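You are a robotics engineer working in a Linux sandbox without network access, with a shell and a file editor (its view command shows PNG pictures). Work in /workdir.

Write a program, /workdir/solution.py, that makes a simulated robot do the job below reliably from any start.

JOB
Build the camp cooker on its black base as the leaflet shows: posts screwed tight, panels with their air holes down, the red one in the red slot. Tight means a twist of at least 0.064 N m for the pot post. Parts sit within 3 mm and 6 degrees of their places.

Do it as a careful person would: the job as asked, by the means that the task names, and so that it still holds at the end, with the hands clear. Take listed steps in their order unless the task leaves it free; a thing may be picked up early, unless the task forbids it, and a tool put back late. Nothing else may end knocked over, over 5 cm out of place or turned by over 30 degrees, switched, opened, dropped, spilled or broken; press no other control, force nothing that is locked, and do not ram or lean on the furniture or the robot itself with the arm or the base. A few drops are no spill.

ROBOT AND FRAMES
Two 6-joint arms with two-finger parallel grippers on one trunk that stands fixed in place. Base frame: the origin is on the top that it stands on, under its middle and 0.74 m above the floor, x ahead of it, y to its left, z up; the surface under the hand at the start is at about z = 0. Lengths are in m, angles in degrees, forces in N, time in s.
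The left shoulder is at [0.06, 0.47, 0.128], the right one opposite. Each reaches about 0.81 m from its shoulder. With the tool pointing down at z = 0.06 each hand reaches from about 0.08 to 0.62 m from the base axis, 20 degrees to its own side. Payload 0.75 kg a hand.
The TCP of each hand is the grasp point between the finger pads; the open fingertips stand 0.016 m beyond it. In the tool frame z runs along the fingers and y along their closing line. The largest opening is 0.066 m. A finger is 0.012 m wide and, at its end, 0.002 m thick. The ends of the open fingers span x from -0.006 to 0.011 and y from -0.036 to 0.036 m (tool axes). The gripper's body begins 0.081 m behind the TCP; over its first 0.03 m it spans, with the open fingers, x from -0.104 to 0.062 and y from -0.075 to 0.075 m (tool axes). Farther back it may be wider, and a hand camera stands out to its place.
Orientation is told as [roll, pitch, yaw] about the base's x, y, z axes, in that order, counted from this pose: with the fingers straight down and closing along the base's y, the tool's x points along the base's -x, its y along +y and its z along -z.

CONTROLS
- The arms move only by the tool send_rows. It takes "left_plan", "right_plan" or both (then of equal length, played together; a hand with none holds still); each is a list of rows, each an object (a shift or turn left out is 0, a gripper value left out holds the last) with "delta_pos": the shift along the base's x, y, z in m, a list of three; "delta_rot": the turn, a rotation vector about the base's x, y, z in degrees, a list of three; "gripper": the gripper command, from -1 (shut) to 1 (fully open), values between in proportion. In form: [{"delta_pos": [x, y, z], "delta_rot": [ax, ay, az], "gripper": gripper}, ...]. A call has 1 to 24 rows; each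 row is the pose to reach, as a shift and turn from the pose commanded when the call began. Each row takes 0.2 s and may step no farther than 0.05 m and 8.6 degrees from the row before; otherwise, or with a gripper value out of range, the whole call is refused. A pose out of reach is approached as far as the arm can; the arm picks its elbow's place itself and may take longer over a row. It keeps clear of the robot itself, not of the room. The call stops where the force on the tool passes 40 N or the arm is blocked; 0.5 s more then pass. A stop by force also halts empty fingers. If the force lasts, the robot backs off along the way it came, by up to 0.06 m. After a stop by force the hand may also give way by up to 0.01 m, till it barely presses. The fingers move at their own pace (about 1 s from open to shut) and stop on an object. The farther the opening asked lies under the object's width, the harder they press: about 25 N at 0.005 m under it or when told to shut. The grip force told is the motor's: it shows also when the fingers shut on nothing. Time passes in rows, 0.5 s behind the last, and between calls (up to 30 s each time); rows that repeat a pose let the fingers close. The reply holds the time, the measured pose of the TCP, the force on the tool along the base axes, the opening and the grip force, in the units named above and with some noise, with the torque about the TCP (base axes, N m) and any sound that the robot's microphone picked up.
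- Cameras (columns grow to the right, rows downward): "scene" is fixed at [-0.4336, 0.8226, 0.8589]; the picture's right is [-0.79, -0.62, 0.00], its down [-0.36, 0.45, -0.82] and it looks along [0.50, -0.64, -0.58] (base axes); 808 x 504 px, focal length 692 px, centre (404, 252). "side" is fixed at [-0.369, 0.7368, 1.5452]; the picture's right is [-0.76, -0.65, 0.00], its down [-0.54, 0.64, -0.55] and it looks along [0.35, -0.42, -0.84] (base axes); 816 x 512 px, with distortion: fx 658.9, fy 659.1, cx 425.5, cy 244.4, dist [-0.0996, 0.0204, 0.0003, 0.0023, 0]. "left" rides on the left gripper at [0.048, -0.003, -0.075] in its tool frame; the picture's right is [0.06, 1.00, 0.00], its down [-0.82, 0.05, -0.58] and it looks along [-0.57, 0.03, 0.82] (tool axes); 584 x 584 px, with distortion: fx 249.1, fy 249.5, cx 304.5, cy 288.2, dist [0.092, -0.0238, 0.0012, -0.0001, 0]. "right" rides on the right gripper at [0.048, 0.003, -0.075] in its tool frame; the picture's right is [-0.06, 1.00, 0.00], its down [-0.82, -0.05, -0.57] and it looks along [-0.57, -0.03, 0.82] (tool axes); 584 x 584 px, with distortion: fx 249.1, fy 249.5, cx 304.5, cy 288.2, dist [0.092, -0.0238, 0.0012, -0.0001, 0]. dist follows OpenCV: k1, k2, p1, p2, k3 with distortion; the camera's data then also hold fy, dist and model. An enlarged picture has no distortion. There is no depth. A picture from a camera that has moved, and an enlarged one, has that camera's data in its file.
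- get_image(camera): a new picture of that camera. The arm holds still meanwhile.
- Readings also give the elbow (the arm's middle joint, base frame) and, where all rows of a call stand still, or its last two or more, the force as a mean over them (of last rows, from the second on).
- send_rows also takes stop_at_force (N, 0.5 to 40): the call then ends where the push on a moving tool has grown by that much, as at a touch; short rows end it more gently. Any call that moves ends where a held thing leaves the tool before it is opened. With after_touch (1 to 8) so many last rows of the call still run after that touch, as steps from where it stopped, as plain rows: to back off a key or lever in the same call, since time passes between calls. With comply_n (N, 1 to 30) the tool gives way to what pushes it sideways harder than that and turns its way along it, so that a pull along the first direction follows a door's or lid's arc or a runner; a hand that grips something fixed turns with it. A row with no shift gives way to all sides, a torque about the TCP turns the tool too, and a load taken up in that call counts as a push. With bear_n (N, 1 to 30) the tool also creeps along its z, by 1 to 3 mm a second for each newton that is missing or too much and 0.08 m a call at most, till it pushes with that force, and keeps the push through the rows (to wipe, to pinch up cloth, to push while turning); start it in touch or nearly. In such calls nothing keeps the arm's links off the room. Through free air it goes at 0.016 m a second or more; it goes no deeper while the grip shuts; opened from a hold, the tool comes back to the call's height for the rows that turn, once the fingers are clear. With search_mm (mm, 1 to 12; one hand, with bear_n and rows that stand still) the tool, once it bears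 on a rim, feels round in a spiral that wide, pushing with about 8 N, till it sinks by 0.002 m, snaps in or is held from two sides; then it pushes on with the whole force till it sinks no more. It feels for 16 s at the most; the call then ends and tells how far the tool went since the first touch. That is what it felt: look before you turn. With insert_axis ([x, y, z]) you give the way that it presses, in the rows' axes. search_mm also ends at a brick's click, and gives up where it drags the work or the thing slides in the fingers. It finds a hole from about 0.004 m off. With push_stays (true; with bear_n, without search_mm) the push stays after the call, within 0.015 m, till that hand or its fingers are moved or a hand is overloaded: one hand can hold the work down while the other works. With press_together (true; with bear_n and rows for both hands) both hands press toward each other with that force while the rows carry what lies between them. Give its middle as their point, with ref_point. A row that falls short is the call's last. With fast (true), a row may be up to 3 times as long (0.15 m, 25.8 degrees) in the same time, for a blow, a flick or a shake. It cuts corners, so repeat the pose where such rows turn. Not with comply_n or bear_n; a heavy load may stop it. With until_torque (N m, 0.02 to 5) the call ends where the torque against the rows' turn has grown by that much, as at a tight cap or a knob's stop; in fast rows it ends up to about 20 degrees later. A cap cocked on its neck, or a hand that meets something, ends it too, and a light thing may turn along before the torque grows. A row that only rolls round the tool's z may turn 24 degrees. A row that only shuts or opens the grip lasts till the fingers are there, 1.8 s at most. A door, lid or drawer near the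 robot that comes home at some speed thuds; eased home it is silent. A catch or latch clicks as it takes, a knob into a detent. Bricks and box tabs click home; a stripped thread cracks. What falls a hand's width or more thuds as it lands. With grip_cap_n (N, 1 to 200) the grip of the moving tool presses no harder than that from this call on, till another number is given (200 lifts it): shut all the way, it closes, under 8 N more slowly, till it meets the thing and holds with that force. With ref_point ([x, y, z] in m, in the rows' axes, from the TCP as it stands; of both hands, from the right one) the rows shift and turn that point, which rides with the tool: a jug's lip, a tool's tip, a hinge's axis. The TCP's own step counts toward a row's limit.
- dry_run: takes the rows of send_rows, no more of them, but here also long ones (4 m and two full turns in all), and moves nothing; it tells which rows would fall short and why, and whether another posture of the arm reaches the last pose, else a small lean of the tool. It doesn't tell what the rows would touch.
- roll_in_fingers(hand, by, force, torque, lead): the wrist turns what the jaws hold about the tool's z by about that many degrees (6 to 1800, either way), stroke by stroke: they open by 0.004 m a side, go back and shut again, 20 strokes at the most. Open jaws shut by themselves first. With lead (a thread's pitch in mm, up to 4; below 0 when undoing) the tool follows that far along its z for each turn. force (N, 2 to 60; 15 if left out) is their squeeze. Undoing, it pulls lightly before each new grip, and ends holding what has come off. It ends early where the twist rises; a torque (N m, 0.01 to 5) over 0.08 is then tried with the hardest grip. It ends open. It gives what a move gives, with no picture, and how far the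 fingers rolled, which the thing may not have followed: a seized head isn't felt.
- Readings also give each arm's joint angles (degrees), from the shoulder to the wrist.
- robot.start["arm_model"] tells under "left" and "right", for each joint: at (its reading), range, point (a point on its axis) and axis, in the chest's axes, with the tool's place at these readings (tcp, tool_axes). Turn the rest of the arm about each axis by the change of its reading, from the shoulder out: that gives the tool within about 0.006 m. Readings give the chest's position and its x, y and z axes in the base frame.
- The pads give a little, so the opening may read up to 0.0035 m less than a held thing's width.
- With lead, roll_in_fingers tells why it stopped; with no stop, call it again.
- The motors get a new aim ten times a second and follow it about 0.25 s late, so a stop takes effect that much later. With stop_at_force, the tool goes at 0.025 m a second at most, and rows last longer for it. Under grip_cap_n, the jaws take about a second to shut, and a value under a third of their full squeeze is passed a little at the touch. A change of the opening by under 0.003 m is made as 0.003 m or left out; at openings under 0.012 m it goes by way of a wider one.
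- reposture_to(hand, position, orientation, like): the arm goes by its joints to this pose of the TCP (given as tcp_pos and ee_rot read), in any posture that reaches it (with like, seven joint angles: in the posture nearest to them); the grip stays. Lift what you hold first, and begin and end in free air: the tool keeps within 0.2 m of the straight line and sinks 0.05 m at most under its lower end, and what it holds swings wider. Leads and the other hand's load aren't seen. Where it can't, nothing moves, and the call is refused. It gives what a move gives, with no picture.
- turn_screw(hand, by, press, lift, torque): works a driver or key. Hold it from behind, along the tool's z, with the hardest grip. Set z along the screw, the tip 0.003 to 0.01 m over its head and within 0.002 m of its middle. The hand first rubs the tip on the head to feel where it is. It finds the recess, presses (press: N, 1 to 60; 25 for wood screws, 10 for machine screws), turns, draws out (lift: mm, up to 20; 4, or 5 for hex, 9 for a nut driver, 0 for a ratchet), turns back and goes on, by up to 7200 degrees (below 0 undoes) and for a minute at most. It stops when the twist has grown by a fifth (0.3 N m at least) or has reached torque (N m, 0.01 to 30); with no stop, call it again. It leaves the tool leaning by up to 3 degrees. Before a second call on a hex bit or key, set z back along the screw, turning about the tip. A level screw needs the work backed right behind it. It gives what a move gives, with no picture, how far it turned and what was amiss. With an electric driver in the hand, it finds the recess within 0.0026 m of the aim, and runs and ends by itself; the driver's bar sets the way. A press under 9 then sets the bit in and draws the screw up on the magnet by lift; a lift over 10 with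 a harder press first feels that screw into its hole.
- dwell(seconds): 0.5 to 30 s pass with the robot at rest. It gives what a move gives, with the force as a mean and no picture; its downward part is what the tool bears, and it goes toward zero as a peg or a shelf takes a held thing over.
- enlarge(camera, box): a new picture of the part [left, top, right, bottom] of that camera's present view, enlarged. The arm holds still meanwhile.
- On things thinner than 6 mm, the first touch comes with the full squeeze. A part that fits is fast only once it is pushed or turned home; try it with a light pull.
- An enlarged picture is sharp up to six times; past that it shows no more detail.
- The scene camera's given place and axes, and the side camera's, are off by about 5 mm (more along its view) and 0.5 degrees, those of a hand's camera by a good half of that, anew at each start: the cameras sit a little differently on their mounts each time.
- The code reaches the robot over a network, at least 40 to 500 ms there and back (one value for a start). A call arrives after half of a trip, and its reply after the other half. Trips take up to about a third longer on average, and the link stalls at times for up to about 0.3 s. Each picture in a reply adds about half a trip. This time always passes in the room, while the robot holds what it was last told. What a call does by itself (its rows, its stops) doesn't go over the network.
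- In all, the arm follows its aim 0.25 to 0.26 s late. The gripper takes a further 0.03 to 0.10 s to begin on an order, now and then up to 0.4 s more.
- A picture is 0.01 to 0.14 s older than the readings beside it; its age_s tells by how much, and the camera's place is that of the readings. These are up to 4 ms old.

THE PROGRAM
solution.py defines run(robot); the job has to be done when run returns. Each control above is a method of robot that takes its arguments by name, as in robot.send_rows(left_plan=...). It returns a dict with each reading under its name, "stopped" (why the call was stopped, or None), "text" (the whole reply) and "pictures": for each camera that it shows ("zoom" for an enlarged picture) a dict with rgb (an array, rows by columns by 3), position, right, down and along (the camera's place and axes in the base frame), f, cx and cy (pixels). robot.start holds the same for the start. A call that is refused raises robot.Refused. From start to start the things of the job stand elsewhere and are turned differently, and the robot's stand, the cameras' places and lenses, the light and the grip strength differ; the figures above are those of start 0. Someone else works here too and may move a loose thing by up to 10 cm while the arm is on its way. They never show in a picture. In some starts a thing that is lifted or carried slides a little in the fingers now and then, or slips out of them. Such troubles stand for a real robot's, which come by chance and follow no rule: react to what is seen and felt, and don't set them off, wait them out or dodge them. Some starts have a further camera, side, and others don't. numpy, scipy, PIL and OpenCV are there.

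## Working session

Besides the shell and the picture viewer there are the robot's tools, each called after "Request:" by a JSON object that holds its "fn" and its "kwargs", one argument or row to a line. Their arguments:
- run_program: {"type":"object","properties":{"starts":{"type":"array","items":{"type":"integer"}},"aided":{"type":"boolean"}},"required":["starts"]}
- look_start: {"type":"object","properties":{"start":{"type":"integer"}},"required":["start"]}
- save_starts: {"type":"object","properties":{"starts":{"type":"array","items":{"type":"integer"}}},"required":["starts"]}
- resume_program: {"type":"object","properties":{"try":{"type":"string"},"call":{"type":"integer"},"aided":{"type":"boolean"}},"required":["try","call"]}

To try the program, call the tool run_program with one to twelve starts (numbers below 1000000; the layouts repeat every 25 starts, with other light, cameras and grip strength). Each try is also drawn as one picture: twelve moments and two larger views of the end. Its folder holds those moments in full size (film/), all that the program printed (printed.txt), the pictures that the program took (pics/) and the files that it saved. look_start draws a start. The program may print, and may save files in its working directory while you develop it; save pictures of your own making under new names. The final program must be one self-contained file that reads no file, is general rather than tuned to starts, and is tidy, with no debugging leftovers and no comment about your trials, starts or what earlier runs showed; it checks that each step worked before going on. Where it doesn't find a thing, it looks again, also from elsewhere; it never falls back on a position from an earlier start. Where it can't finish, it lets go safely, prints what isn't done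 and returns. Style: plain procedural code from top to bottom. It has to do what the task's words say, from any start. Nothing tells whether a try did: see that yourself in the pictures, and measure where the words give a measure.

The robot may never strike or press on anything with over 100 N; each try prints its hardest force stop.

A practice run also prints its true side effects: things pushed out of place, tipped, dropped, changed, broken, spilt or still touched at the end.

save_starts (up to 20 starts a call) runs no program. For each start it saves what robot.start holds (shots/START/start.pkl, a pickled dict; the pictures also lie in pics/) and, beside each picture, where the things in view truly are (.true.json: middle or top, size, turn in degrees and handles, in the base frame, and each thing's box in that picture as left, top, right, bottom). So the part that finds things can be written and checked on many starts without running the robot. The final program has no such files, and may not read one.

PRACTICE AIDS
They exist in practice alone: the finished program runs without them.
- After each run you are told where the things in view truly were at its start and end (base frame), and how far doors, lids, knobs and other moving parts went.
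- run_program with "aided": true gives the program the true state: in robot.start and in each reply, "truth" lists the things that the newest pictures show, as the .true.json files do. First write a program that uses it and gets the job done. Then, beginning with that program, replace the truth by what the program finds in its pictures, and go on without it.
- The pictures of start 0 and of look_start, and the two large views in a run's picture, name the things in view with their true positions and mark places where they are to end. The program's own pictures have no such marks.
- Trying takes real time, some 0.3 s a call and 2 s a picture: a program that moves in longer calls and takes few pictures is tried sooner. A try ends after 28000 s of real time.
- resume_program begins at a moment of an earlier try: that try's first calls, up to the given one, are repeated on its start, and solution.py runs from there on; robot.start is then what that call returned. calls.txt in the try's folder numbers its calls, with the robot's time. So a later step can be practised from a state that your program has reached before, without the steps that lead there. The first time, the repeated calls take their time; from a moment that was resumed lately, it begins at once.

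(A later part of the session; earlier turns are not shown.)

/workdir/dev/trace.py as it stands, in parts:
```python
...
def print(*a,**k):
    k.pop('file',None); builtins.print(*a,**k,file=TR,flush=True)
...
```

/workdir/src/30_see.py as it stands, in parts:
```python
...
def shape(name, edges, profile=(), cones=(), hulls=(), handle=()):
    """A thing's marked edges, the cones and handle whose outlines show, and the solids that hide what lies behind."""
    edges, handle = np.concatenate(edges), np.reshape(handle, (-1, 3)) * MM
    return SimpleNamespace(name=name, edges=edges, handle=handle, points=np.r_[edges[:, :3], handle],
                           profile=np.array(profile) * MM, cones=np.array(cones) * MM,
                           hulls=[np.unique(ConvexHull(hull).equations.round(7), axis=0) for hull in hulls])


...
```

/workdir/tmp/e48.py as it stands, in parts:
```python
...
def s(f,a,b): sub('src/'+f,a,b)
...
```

```bash
cd /workdir && cat > tmp/cov370.py <<'EOF'
import glob, json, cv2, numpy as np
rows=[]
for f in sorted(glob.glob('runs/063_start370/pics/*.png')):
    im=cv2.imread(f)
    hsv=cv2.cvtColor(im,cv2.COLOR_BGR2HSV)
    m=(hsv[...,0]>=6)&(hsv[...,0]<=16)&(hsv[...,1]>185)&(hsv[...,2]>130)
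    rows.append((f.split('/')[-1],int(m.sum())))
print([r for r in rows if r[1]>800])
EOF
python tmp/cov370.py; sed -n 1975,2020p solution.py; grep -n "def check_work" -A32 solution.py; awk 'NR>=330 && NR<=470' runs/063_start370/calls.txt | cut -c1-70 | grep -i enlarge | tail -n 30
```

```text
[('000_left.png', 1560), ('018_zoom.png', 1085), ('056_zoom.png', 1980), ('059_zoom.png', 1184), ('061_zoom.png', 1516), ('064_zoom.png', 1769), ('066_zoom.png', 3112), ('119_zoom.png', 10192), ('123_zoom.png', 11988), ('126_zoom.png', 1775), ('127_zoom.png', 5954), ('132_zoom.png', 2152), ('137_zoom.png', 2048), ('138_zoom.png', 10227), ('141_zoom.png', 3867), ('146_zoom.png', 6159), ('148_zoom.png', 2846), ('149_zoom.png', 4203), ('155_zoom.png', 2103), ('159_zoom.png', 1048), ('160_zoom.png', 3009), ('250_zoom.png', 2365), ('293_zoom.png', 830), ('338_zoom.png', 1097), ('358_zoom.png', 891), ('365_zoom.png', 986), ('379_zoom.png', 18019), ('383_zoom.png', 11032), ('388_zoom.png', 6233), ('393_zoom.png', 9252), ('397_zoom.png', 3719), ('398_zoom.png', 33842), ('401_zoom.png', 1684), ('402_zoom.png', 5887), ('405_zoom.png', 3297), ('406_zoom.png', 23710), ('419_zoom.png', 4093), ('420_zoom.png', 3097), ('424_zoom.png', 6259), ('428_zoom.png', 7468), ('429_zoom.png', 6721), ('441_zoom.png', 8114), ('442_zoom.png', 1118), ('450_zoom.png', 9197), ('465_zoom.png', 7380), ('466_zoom.png', 2019), ('474_zoom.png', 8384), ('475_zoom.png', 1058), ('478_zoom.png', 1184), ('490_zoom.png', 1367), ('511_zoom.png', 1183), ('518_zoom.png', 2469), ('527_zoom.png', 2462), ('540_zoom.png', 3518), ('541_zoom.png', 920), ('550_zoom.png', 3599), ('555_zoom.png', 4668), ('562_zoom.png', 2048), ('565_zoom.png', 4296), ('577_zoom.png', 7928), ('587_zoom.png', 8121), ('591_zoom.png', 5533), ('598_zoom.png',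 4817), ('606_zoom.png', 6020), ('613_zoom.png', 4459), ('616_zoom.png', 5814), ('617_zoom.png', 1968), ('628_zoom.png', 8562), ('629_zoom.png', 1543), ('637_zoom.png', 9906), ('641_zoom.png', 6144), ('649_zoom.png', 6551), ('652_zoom.png', 6356), ('653_zoom.png', 811), ('721_zoom.png', 5726), ('726_zoom.png', 5515), ('732_zoom.png', 4535), ('736_zoom.png', 4958), ('743_zoom.png', 2444), ('746_zoom.png', 4205), ('750_zoom.png', 4424), ('755_zoom.png', 2128), ('759_zoom.png', 7963), ('760_zoom.png', 1139), ('769_zoom.png', 6104), ('775_zoom.png', 5403)]


def screw_post(angle):
    screw(next(part for part in cell.parts if part.seat is not None and np.allclose(part.seat, stud(angle))))


STEPS = [("calibrating the %s arm" % hand, prepare, hand) for hand in ("right", "left")]
STEPS += [("finding the parts", find_parts)]
STEPS += [("post at %d degrees" % angle, fit_part, POST, stud(angle)) for angle in (-120, 0, 120)]
STEPS += [("tightening the post at %d degrees" % angle, screw_post, angle) for angle in (-120, 0, 120)]
STEPS += [("pan", fit_part, PAN, shift(z=PLATE)),
          ("stove", fit_part, STOVE, shift(z=PLATE + 0.0024)),
          ("cover", fit_part, COVER, shift(z=PLATE + 0.0424)),
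          ("checking the stove", check_work, "stove", "cover"),
          ("ring", fit_part, RING, shift(z=PLATE + 0.07))]
STEPS += [("tall panel at %d degrees" % angle, fit_part, TALL_PANEL, slot(angle)) for angle in (-60, -120, 0, 60, 120)]
STEPS += [("red panel", fit_part, RED_PANEL, slot(180)),
          ("standing the panels upright", check_work, "tall panel", "red panel"),
          ("pot", fit_part, POT, shift(z=PLATE + 0.074) @ spin(90 * DEG)),
          ("lid", fit_part, LID, shift(z=PLATE + 0.1368)),
          ("the last check", check_work, "pot", "lid", "tall panel", "red panel")]


def attempt(name, action, *arguments):
    """Runs one step and tells whether it worked."""
    try:
        action(*arguments)
    except (Trouble, cell.robot.Refused) as trouble:
        print("%s: %s" % (name, trouble))
        return False
    return True


def run(robot):
    start_up(robot)
    steps, failures = list(STEPS), 0
    while steps and failures < 4:
        if attempt(*steps[0]):
            steps.pop(0)
            continue
        failures += 1
        for arm in cell.arms:
            attempt("letting go", let_go, arm)
    for arm in cell.arms:
        attempt("drawing the hand back", park, arm)
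    print("Not done: %s." % ", ".join(step[0] for step in steps) if steps else "The cooker is built.")
1967:def check_work(*names):
1968-    """Inspects the parts of these kinds in turn, each till it is right, till a whole round needs no touch."""
1969-    parts, untouched = [part for name in names for part in cell.parts if part.thing.name == name], 0
1970-    for _ in range(8 * len(parts)):
1971-        untouched, parts = (untouched + 1, parts[1:] + parts[:1]) if inspect(parts[0]) else (0, parts)
1972-        if untouched == len(parts):
1973-            return
1974-    raise Trouble("the parts do not stay in their seats")
1975-
1976-
1977-def screw_post(angle):
1978-    screw(next(part for part in cell.parts if part.seat is not None and np.allclose(part.seat, stud(angle))))
1979-
1980-
1981-STEPS = [("calibrating the %s arm" % hand, prepare, hand) for hand in ("right", "left")]
1982-STEPS += [("finding the parts", find_parts)]
1983-STEPS += [("post at %d degrees" % angle, fit_part, POST, stud(angle)) for angle in (-120, 0, 120)]
1984-STEPS += [("tightening the post at %d degrees" % angle, screw_post, angle) for angle in (-120, 0, 120)]
1985-STEPS += [("pan", fit_part, PAN, shift(z=PLATE)),
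1986-          ("stove", fit_part, STOVE, shift(z=PLATE + 0.0024)),
1987-          ("cover", fit_part, COVER, shift(z=PLATE + 0.0424)),
1988-          ("checking the stove", check_work, "stove", "cover"),
1989-          ("ring", fit_part, RING, shift(z=PLATE + 0.07))]
1990-STEPS += [("tall panel at %d degrees" % angle, fit_part, TALL_PANEL, slot(angle)) for angle in (-60, -120, 0, 60, 120)]
1991-STEPS += [("red panel", fit_part, RED_PANEL, slot(180)),
1992-          ("standing the panels upright", check_work, "tall panel", "red panel"),
1993-          ("pot", fit_part, POT, shift(z=PLATE + 0.074) @ spin(90 * DEG)),
1994-          ("lid", fit_part, LID, shift(z=PLATE + 0.1368)),
1995-          ("the last check", check_work, "pot", "lid", "tall panel", "red panel")]
1996-
1997-
1998-def attempt(name, action, *arguments):
1999-    """Runs one step and tells whether it worked."""
377 688.8 s enlarge
381 693.7 s enlarge
385 698.2 s enlarge
386 698.5 s enlarge
390 709.1 s enlarge
394 715.8 s enlarge
397 726.6 s enlarge
398 727.0 s enlarge
402 731.7 s enlarge
406 736.2 s enlarge
407 736.5 s enlarge
412 750.4 s enlarge
418 759.4 s enlarge
420 763.9 s enlarge
421 764.3 s enlarge
425 769.2 s enlarge
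429 774.0 s enlarge
430 774.3 s enlarge
433 779.9 s enlarge
441 789.9 s enlarge
442 790.2 s enlarge
444 792.5 s enlarge
445 792.8 s enlarge
449 801.0 s enlarge
453 807.3 s enlarge
456 814.0 s enlarge
457 814.3 s enlarge
461 819.4 s enlarge
465 823.9 s enlarge
466 824.2 s enlarge
```

```bash
cd /workdir && cat > tmp/cov370b.py <<'EOF'
import glob, cv2, numpy as np
fs=[f for f in sorted(glob.glob('runs/063_start370/pics/*.png')) if 322<=int(f.split('/')[-1][:3])<=374]
print(len(fs))
T=[]
for f in fs[:24]:
    im=cv2.resize(cv2.imread(f),(300,300),interpolation=cv2.INTER_AREA)
    cv2.putText(im,f.split('/')[-1][:3],(4,18),0,0.6,(0,255,255),2)
    T.append(im)
while len(T)%6: T.append(np.zeros_like(T[0]))
cv2.imwrite('tmp/cov370_sheet.png',np.vstack([np.hstack(T[i:i+6]) for i in range(0,len(T),6)]))
C=[]
for n in ('07_712s','08_923s','09_1080s','11_1420s'):
    im=cv2.imread('runs/063_start370/film/%s.png'%n); h,w=im.shape[:2]
    cx,cy=int(w*186/320),int(h*100/200); r=int(w*28/320)
    C.append(cv2.resize(im[cy-r:cy+r,cx-r:cx+r],(420,420),interpolation=cv2.INTER_CUBIC))
cv2.imwrite('tmp/cov370_film.png',np.hstack(C))
EOF
python tmp/cov370b.py
```

```text
20
```

View /workdir/tmp/cov370_sheet.png

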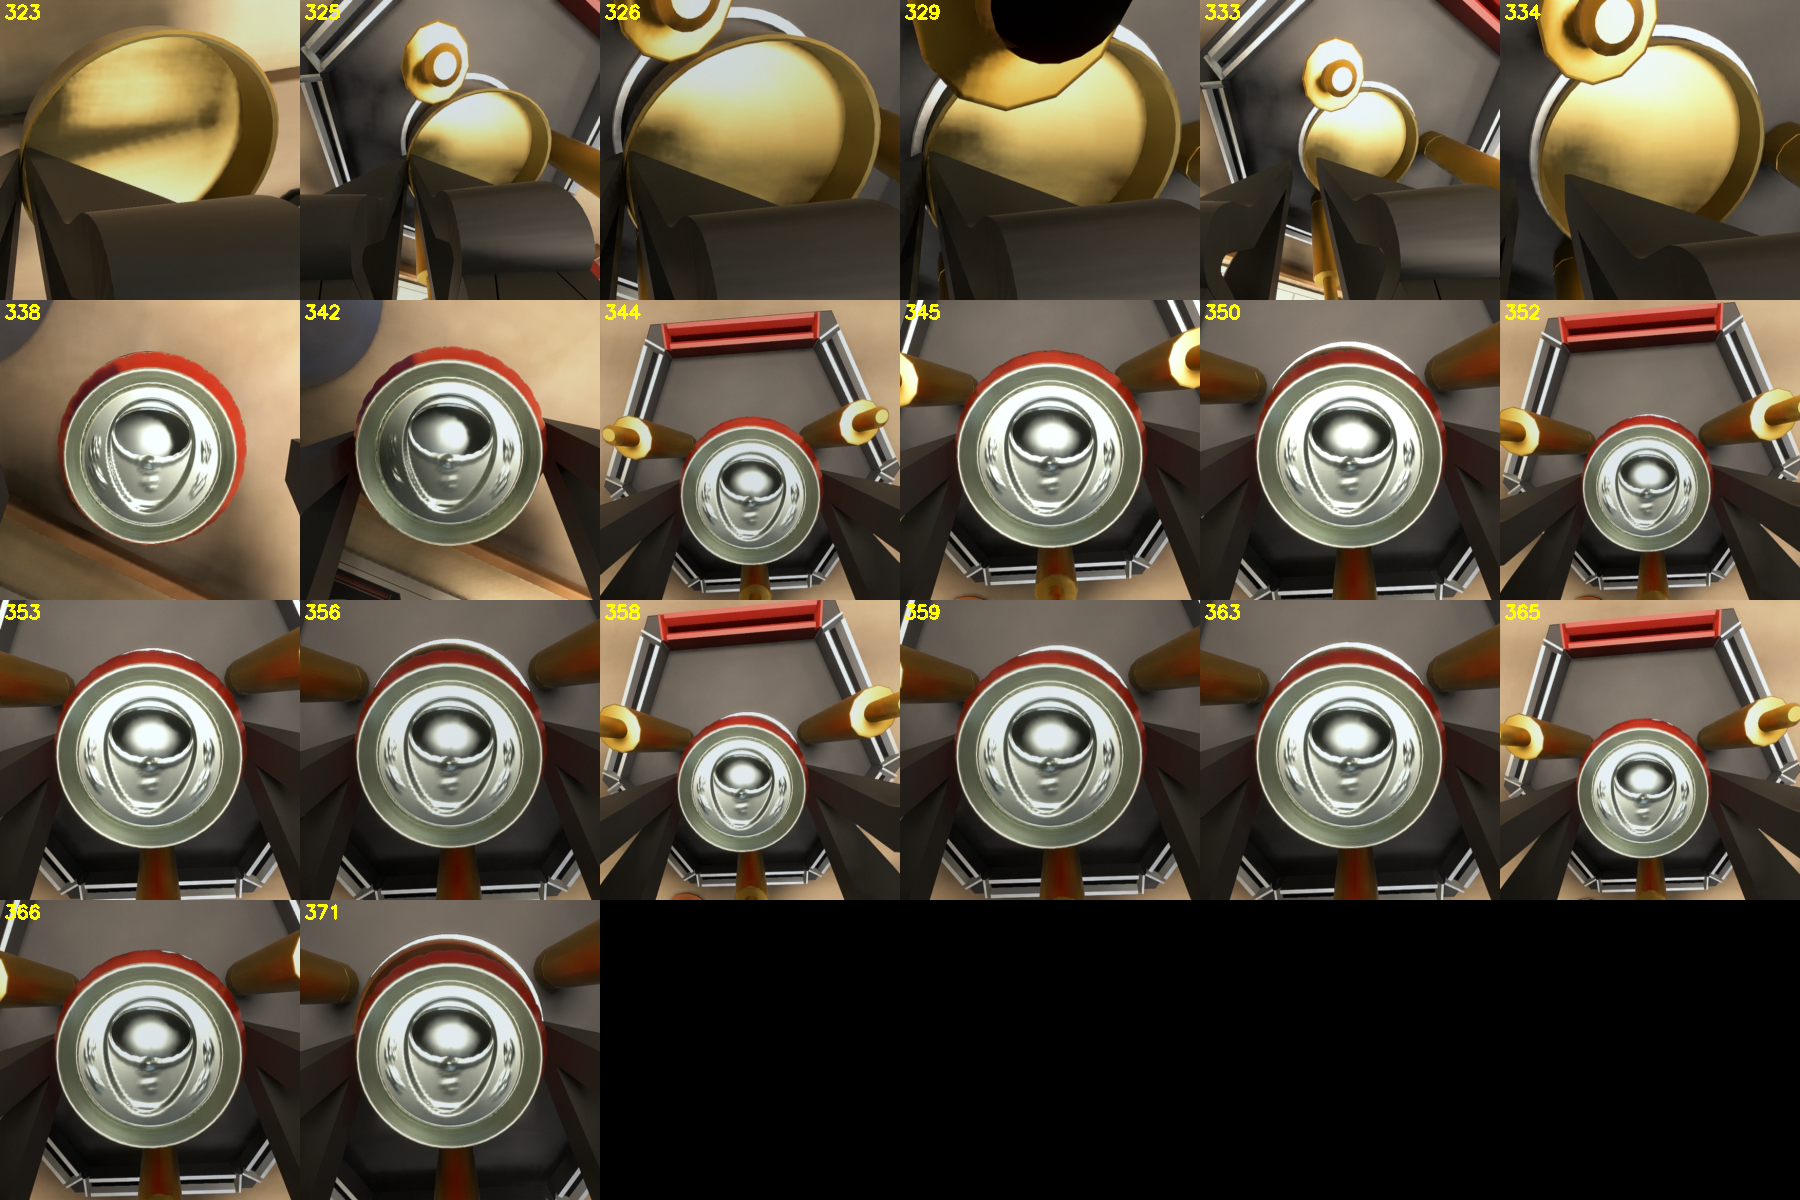

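View /workdir/tmp/cov370_film.png

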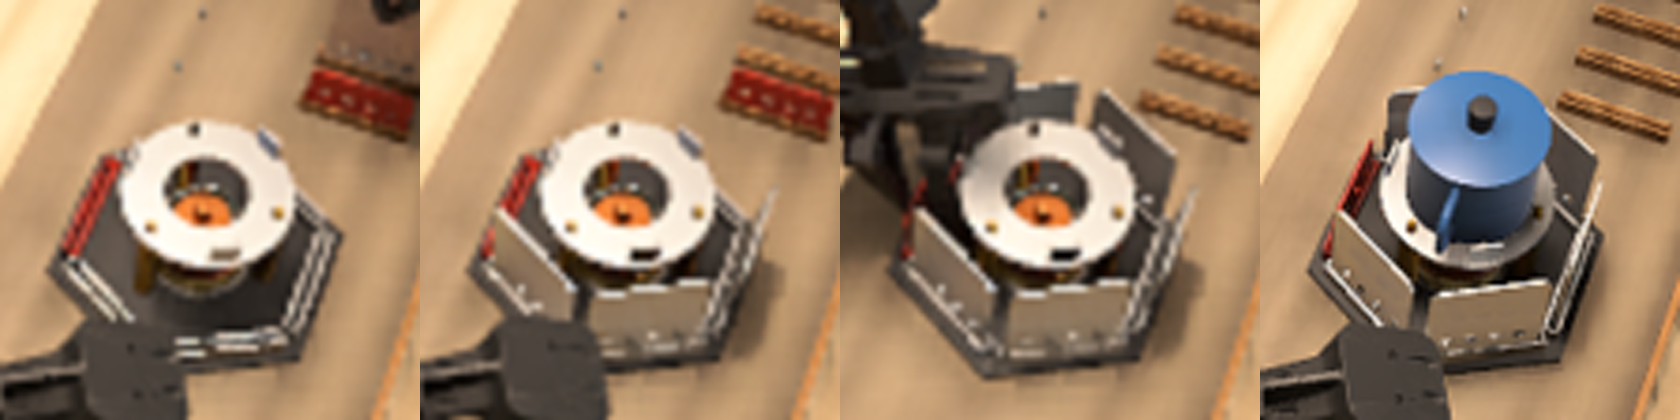

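```bash
cd /workdir && grep -n "^def screw(" -B60 -A45 solution.py | cut -c1-140; grep -n "^def inspect(" -A40 solution.py | cut -c1-140
```

```text
1692-        set_opening(arm, 0, grip_cap_n=thing.squeeze)
1693-        set_opening(arm, thing.clear)
1694-        sight_base(arm)
1695-        pose = sight_standing(arm, thing, cell.base @ seat, 0, [])
1696-        if pose is None:
1697-            break
1698-        part.pose = inv(cell.base) @ pose
1699-        if stands_firm(part, seat, min(1.4 + 0.2 * attempt, 2.8) * MM):
1700-            break
1701-        upward = unit(apply(seat, top) - apply(part.pose, top)) * [1, 1, 0]
1702-        against = np.clip(against + 0.5 * MM * upward, -3 * MM, 3 * MM)
1703-    creep(arm, shift(z=0.03) @ true_tool(arm), pace=0.008)
1704-    return arm
1705-
1706-
1707-def stand_panel(part, seat):
1708-    """Sees to it that a panel in its slot stands upright. Tells whether it does."""
1709-    for _ in range(3):
1710-        if not stands_firm(part, seat, 2.8 * MM) and not is_seated(wedge(part, seat), part, seat):
1711-            return False
1712-    return stands_firm(part, seat, 2.8 * MM)
1713-
1714-
1715-# ---------------------------------------------------------------- screwing
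1716-
1717-STROKE = 310 * DEG
1718-
1719-
1720-def screwing_grip(arm, part, roll):
1721-    """The hand upright on the post, its wrist rolled so far clockwise from the middle."""
1722-    spot = np.r_[apply(cell.base, part.seat[:3, 3])[:2], cell.base[2, 3] + PLATE + 0.058]
1723-    joints = posture(arm, hand_pose(spot, bearing(spot - arm.shoulder)) @ shift(*-PAD), elbow=16)
1724-    if joints is None:
1725-        raise Trouble("the %s hand cannot reach the post" % arm.hand)
1726-    return hand_pose(spot, bearing(spot - arm.shoulder)) @ spin(roll - joints[5] * arm.clockwise) @ shift(*-PAD)
1727-
1728-
1729-def roll_to(arm, part, roll, step=22 * DEG, **options):
1730-    """Rolls the hand round the post. Tells whether it got there."""
1731-    first, path = arm.joints[5] * arm.clockwise, [arm.joints]
1732-    for angle in np.linspace(first, roll, int(abs(roll - first) / step) + 2)[1:]:
1733-        path.append(solve_joints(arm, screwing_grip(arm, part, angle), path[-1]))
1734-    return send_path(arm, path[1:], 0.5 * ("until_torque" not in options), fast=step > 8 * DEG, **options)
1735-
1736-
1737-def grip_post(arm, part, roll):
1738-    """Opens, rolls back and takes the post anew in the middle of the pads."""
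1739-    set_opening(arm, 0.03)
1740-    roll_to(arm, part, roll)
1741-    sight_base(arm)
1742-    settle(arm, screwing_grip(arm, part, roll), PAD, 1.5 * MM, 2)
1743-    set_opening(arm, 0, grip_cap_n=POST.squeeze)
1744-    check_grip(arm, POST)
1745-
1746-
1747-def over_post(arm, part, roll):
1748-    grip = screwing_grip(arm, part, roll)
1749-    return within_reach(arm, shift(z=0.048) @ grip, apply(shift(z=0.048) @ grip, PAD), elbow=24)
1750-
1751-
1752:def screw(part):
1753-    """Screws a post that stands on its stud down, stroke by stroke, till the fingers slip on it."""
1754-    spot = pose_of(part)[:3, 3]
1755-    arm = min(cell.arms, key=lambda arm: norm(arm.shoulder + arm.unknowns[:3] - spot))
1756-    take_turn(arm)
1757-    set_opening(arm, 0.03)
1758-    carry(arm, over_post(arm, part, 0))
1759-    if not (is_seated(arm, part, part.seat) or sits_well(part, shift(z=-THREAD) @ part.seat)):
1760-        raise Trouble("the post does not stand on its stud")
1761-    carry(arm, over_post(arm, part, 0))
1762-    creep(arm, screwing_grip(arm, part, 0))
1763-    tight = False
1764-    for _ in range(12):
1765-        grip_post(arm, part, -STROKE / 2)
1766-        if roll_to(arm, part, STROKE / 2, until_torque=0.08):
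1767-            continue
1768-        grip_post(arm, part, -25 * DEG)
1769-        roll_to(arm, part, 25 * DEG, 5 * DEG, until_torque=0.25)
1770-        tight = cell.reading[arm.hand + "_moment"][2] > 0.09 and arm.opening > POST.width - 0.0015
1771-        if tight:
1772-            break
1773-    set_opening(arm, 0.03)
1774-    creep(arm, over_post(arm, part, arm.joints[5] * arm.clockwise), pace=0.008)
1775-    part.pose = shift(z=-THREAD) @ part.seat
1776-    if not (tight and is_seated(arm, part, shift(z=-THREAD) @ part.seat)):
1777-        raise Trouble("the post did not get tight")
1778-
1779-
1780-# ---------------------------------------------------------------- the job
1781-
1782-THREAD = 0.004
1783-KIT = [RING, POT, LID, STOVE, PAN, COVER] + [POST] * 3 + [TALL_PANEL] * 5 + [RED_PANEL]
1784-HOSTS = {"stove": "pan", "cover": "stove", "lid": "pot"}
1785-
1786-
1787-def stud(angle):
1788-    return spin(angle * DEG) @ shift(STUD_RADIUS, 0, PLATE + THREAD)
1789-
1790-
1791-def slot(angle):
1792-    return spin(angle * DEG) @ shift(SLOT_RADIUS, 0, PLATE) @ spin(90 * DEG)
1793-
1794-
1795-def start_up(robot):
1796-    cell.robot, cell.base, cell.anchored, cell.views, cell.snags, cell.racks = robot, None, False, [], [], []
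1797-    cell.parts = [SimpleNamespace(thing=thing, pose=None, carrier=None, seat=None, plan=None, leeway=0)
1937:def inspect(part):
1938-    """Looks at a fitted part again and puts it right if it has shifted. Tells whether it needed no touch."""
1939-    part.thing = POT_BY_HANDLE if part.thing is POT else part.thing
1940-    part.leeway = max(part.leeway + 0.2 * MM, 2.3 * MM)
1941-    thing, seat, seated = part.thing, part.seat, False
1942-    guests = [other for other in cell.parts
1943-              if HOSTS.get(other.thing.name) == thing.name and other.seat is not None and other.carrier == "base"]
1944-    if part.pose is None:
1945-        part.pose, part.carrier = seat, "base"
1946-    plan = plan_wedge(part, seat) if thing.turns == 2 else plan_move(part, seat)
1947-    if plan is None:
1948-        raise Trouble("no hand can reach the %s" % thing.name)
1949-    hover(plan, part, cell.base @ plan.seat)
1950-    try:
1951-        seated = is_seated(plan.arm, part, seat)
1952-    except Lost:
1953-        if not any(follow_guest(plan.arm, part, guest) for guest in guests):
1954-            recover(plan, part)
1955-    if seated and (thing.turns != 2 or stands_firm(part, seat, 2.8 * MM)):
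1956-        return True
1957-    if thing.name in ("stove", "pot") and part.carrier == "base":
1958-        plan.start = pose_of(part) if thing.turns == 1 else cell.base @ plan.seat
1959-        slide(plan, part)
1960-        for guest in guests:
1961-            guest.pose = guest.seat
1962-    elif not (seated and stand_panel(part, seat)):
1963-        seat_part(part, seat)
1964-    return False
1965-
1966-
1967-def check_work(*names):
1968-    """Inspects the parts of these kinds in turn, each till it is right, till a whole round needs no touch."""
1969-    parts, untouched = [part for name in names for part in cell.parts if part.thing.name == name], 0
1970-    for _ in range(8 * len(parts)):
1971-        untouched, parts = (untouched + 1, parts[1:] + parts[:1]) if inspect(parts[0]) else (0, parts)
1972-        if untouched == len(parts):
1973-            return
1974-    raise Trouble("the parts do not stay in their seats")
1975-
1976-
1977-def screw_post(angle):
```

```bash
cd /workdir && cat > tmp/cov370c.py <<'EOF'
import cv2, numpy as np
T=[]
for n in (397,398,401,402,405,406,441,450,736,759,769,775):
    im=cv2.resize(cv2.imread('runs/063_start370/pics/%03d_zoom.png'%n),(420,420),interpolation=cv2.INTER_AREA)
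    cv2.putText(im,str(n),(4,18),0,0.6,(0,255,255),2)
    T.append(im)
cv2.imwrite('tmp/cov370_sheet2.png',np.vstack([np.hstack(T[i:i+4]) for i in range(0,len(T),4)]))
EOF
python tmp/cov370c.py
```

```text
(no output)
```

View /workdir/tmp/cov370_sheet2.png

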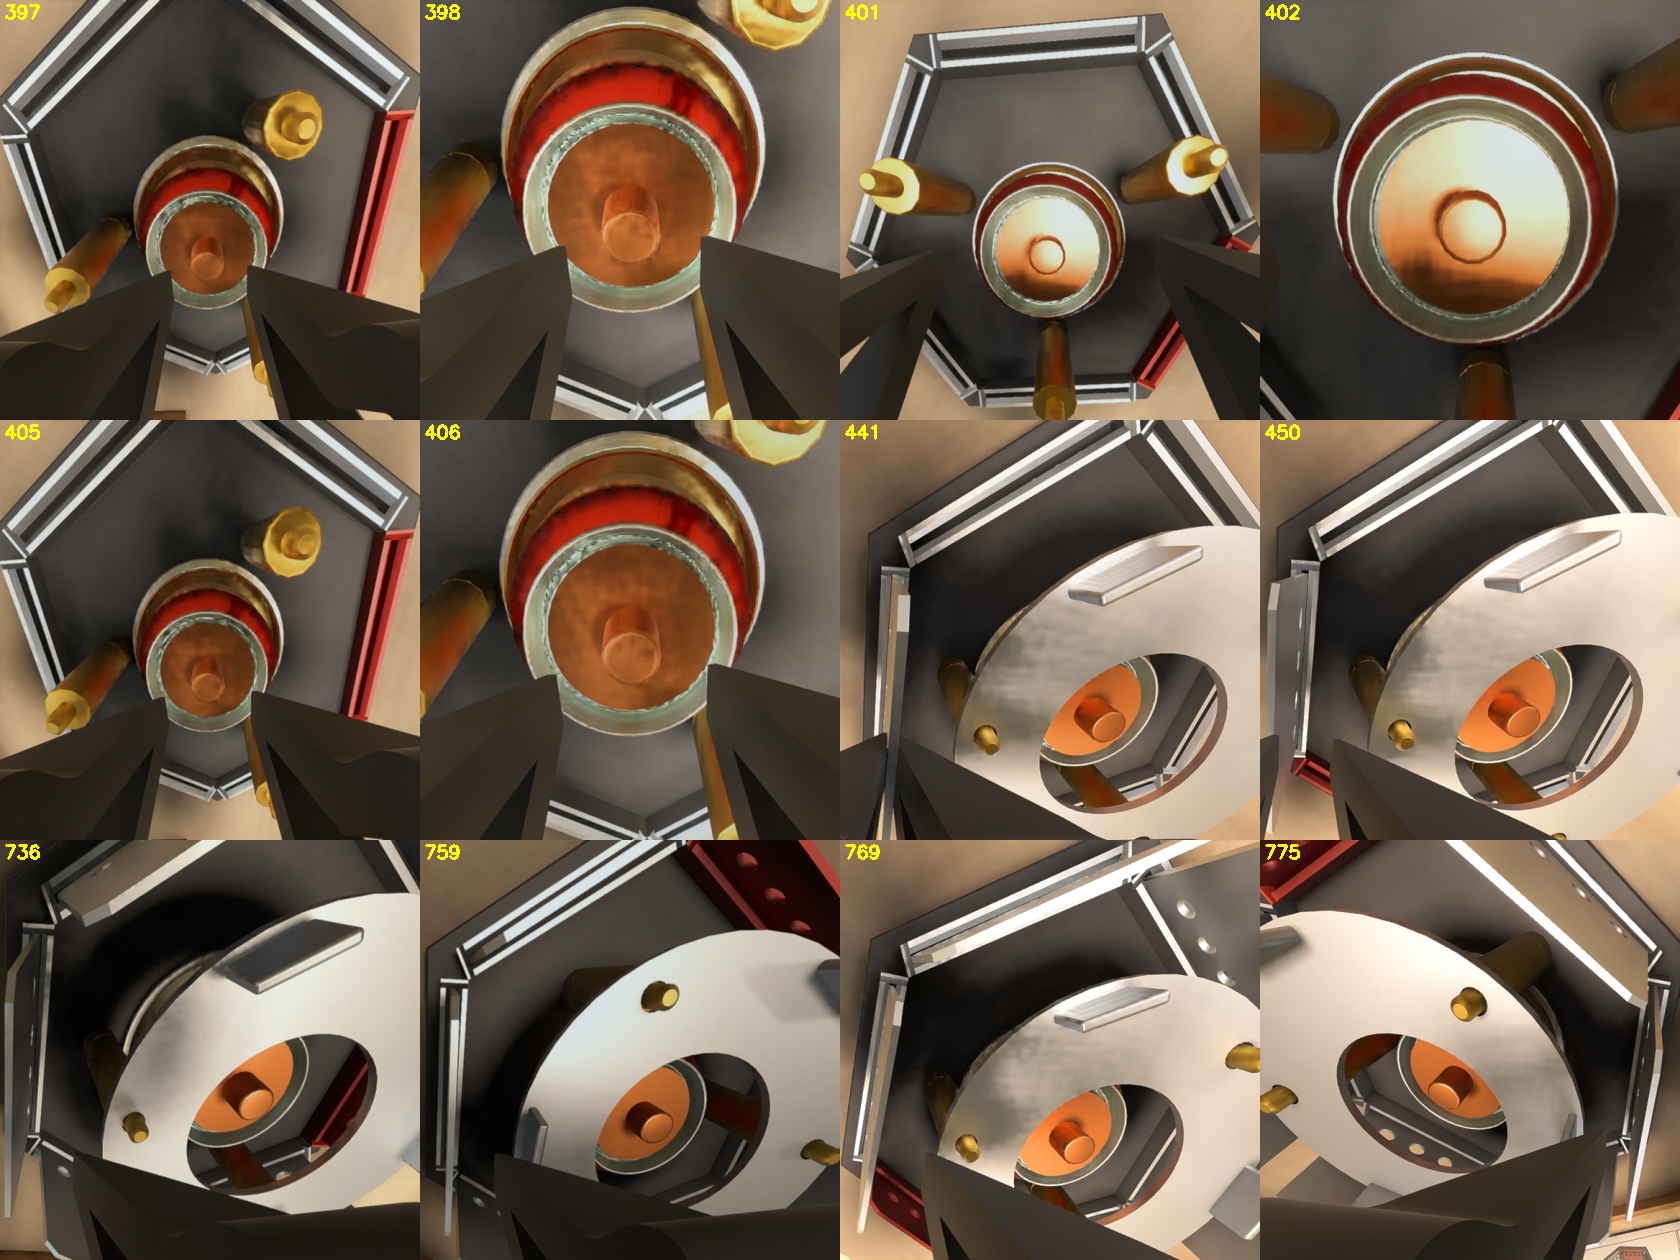

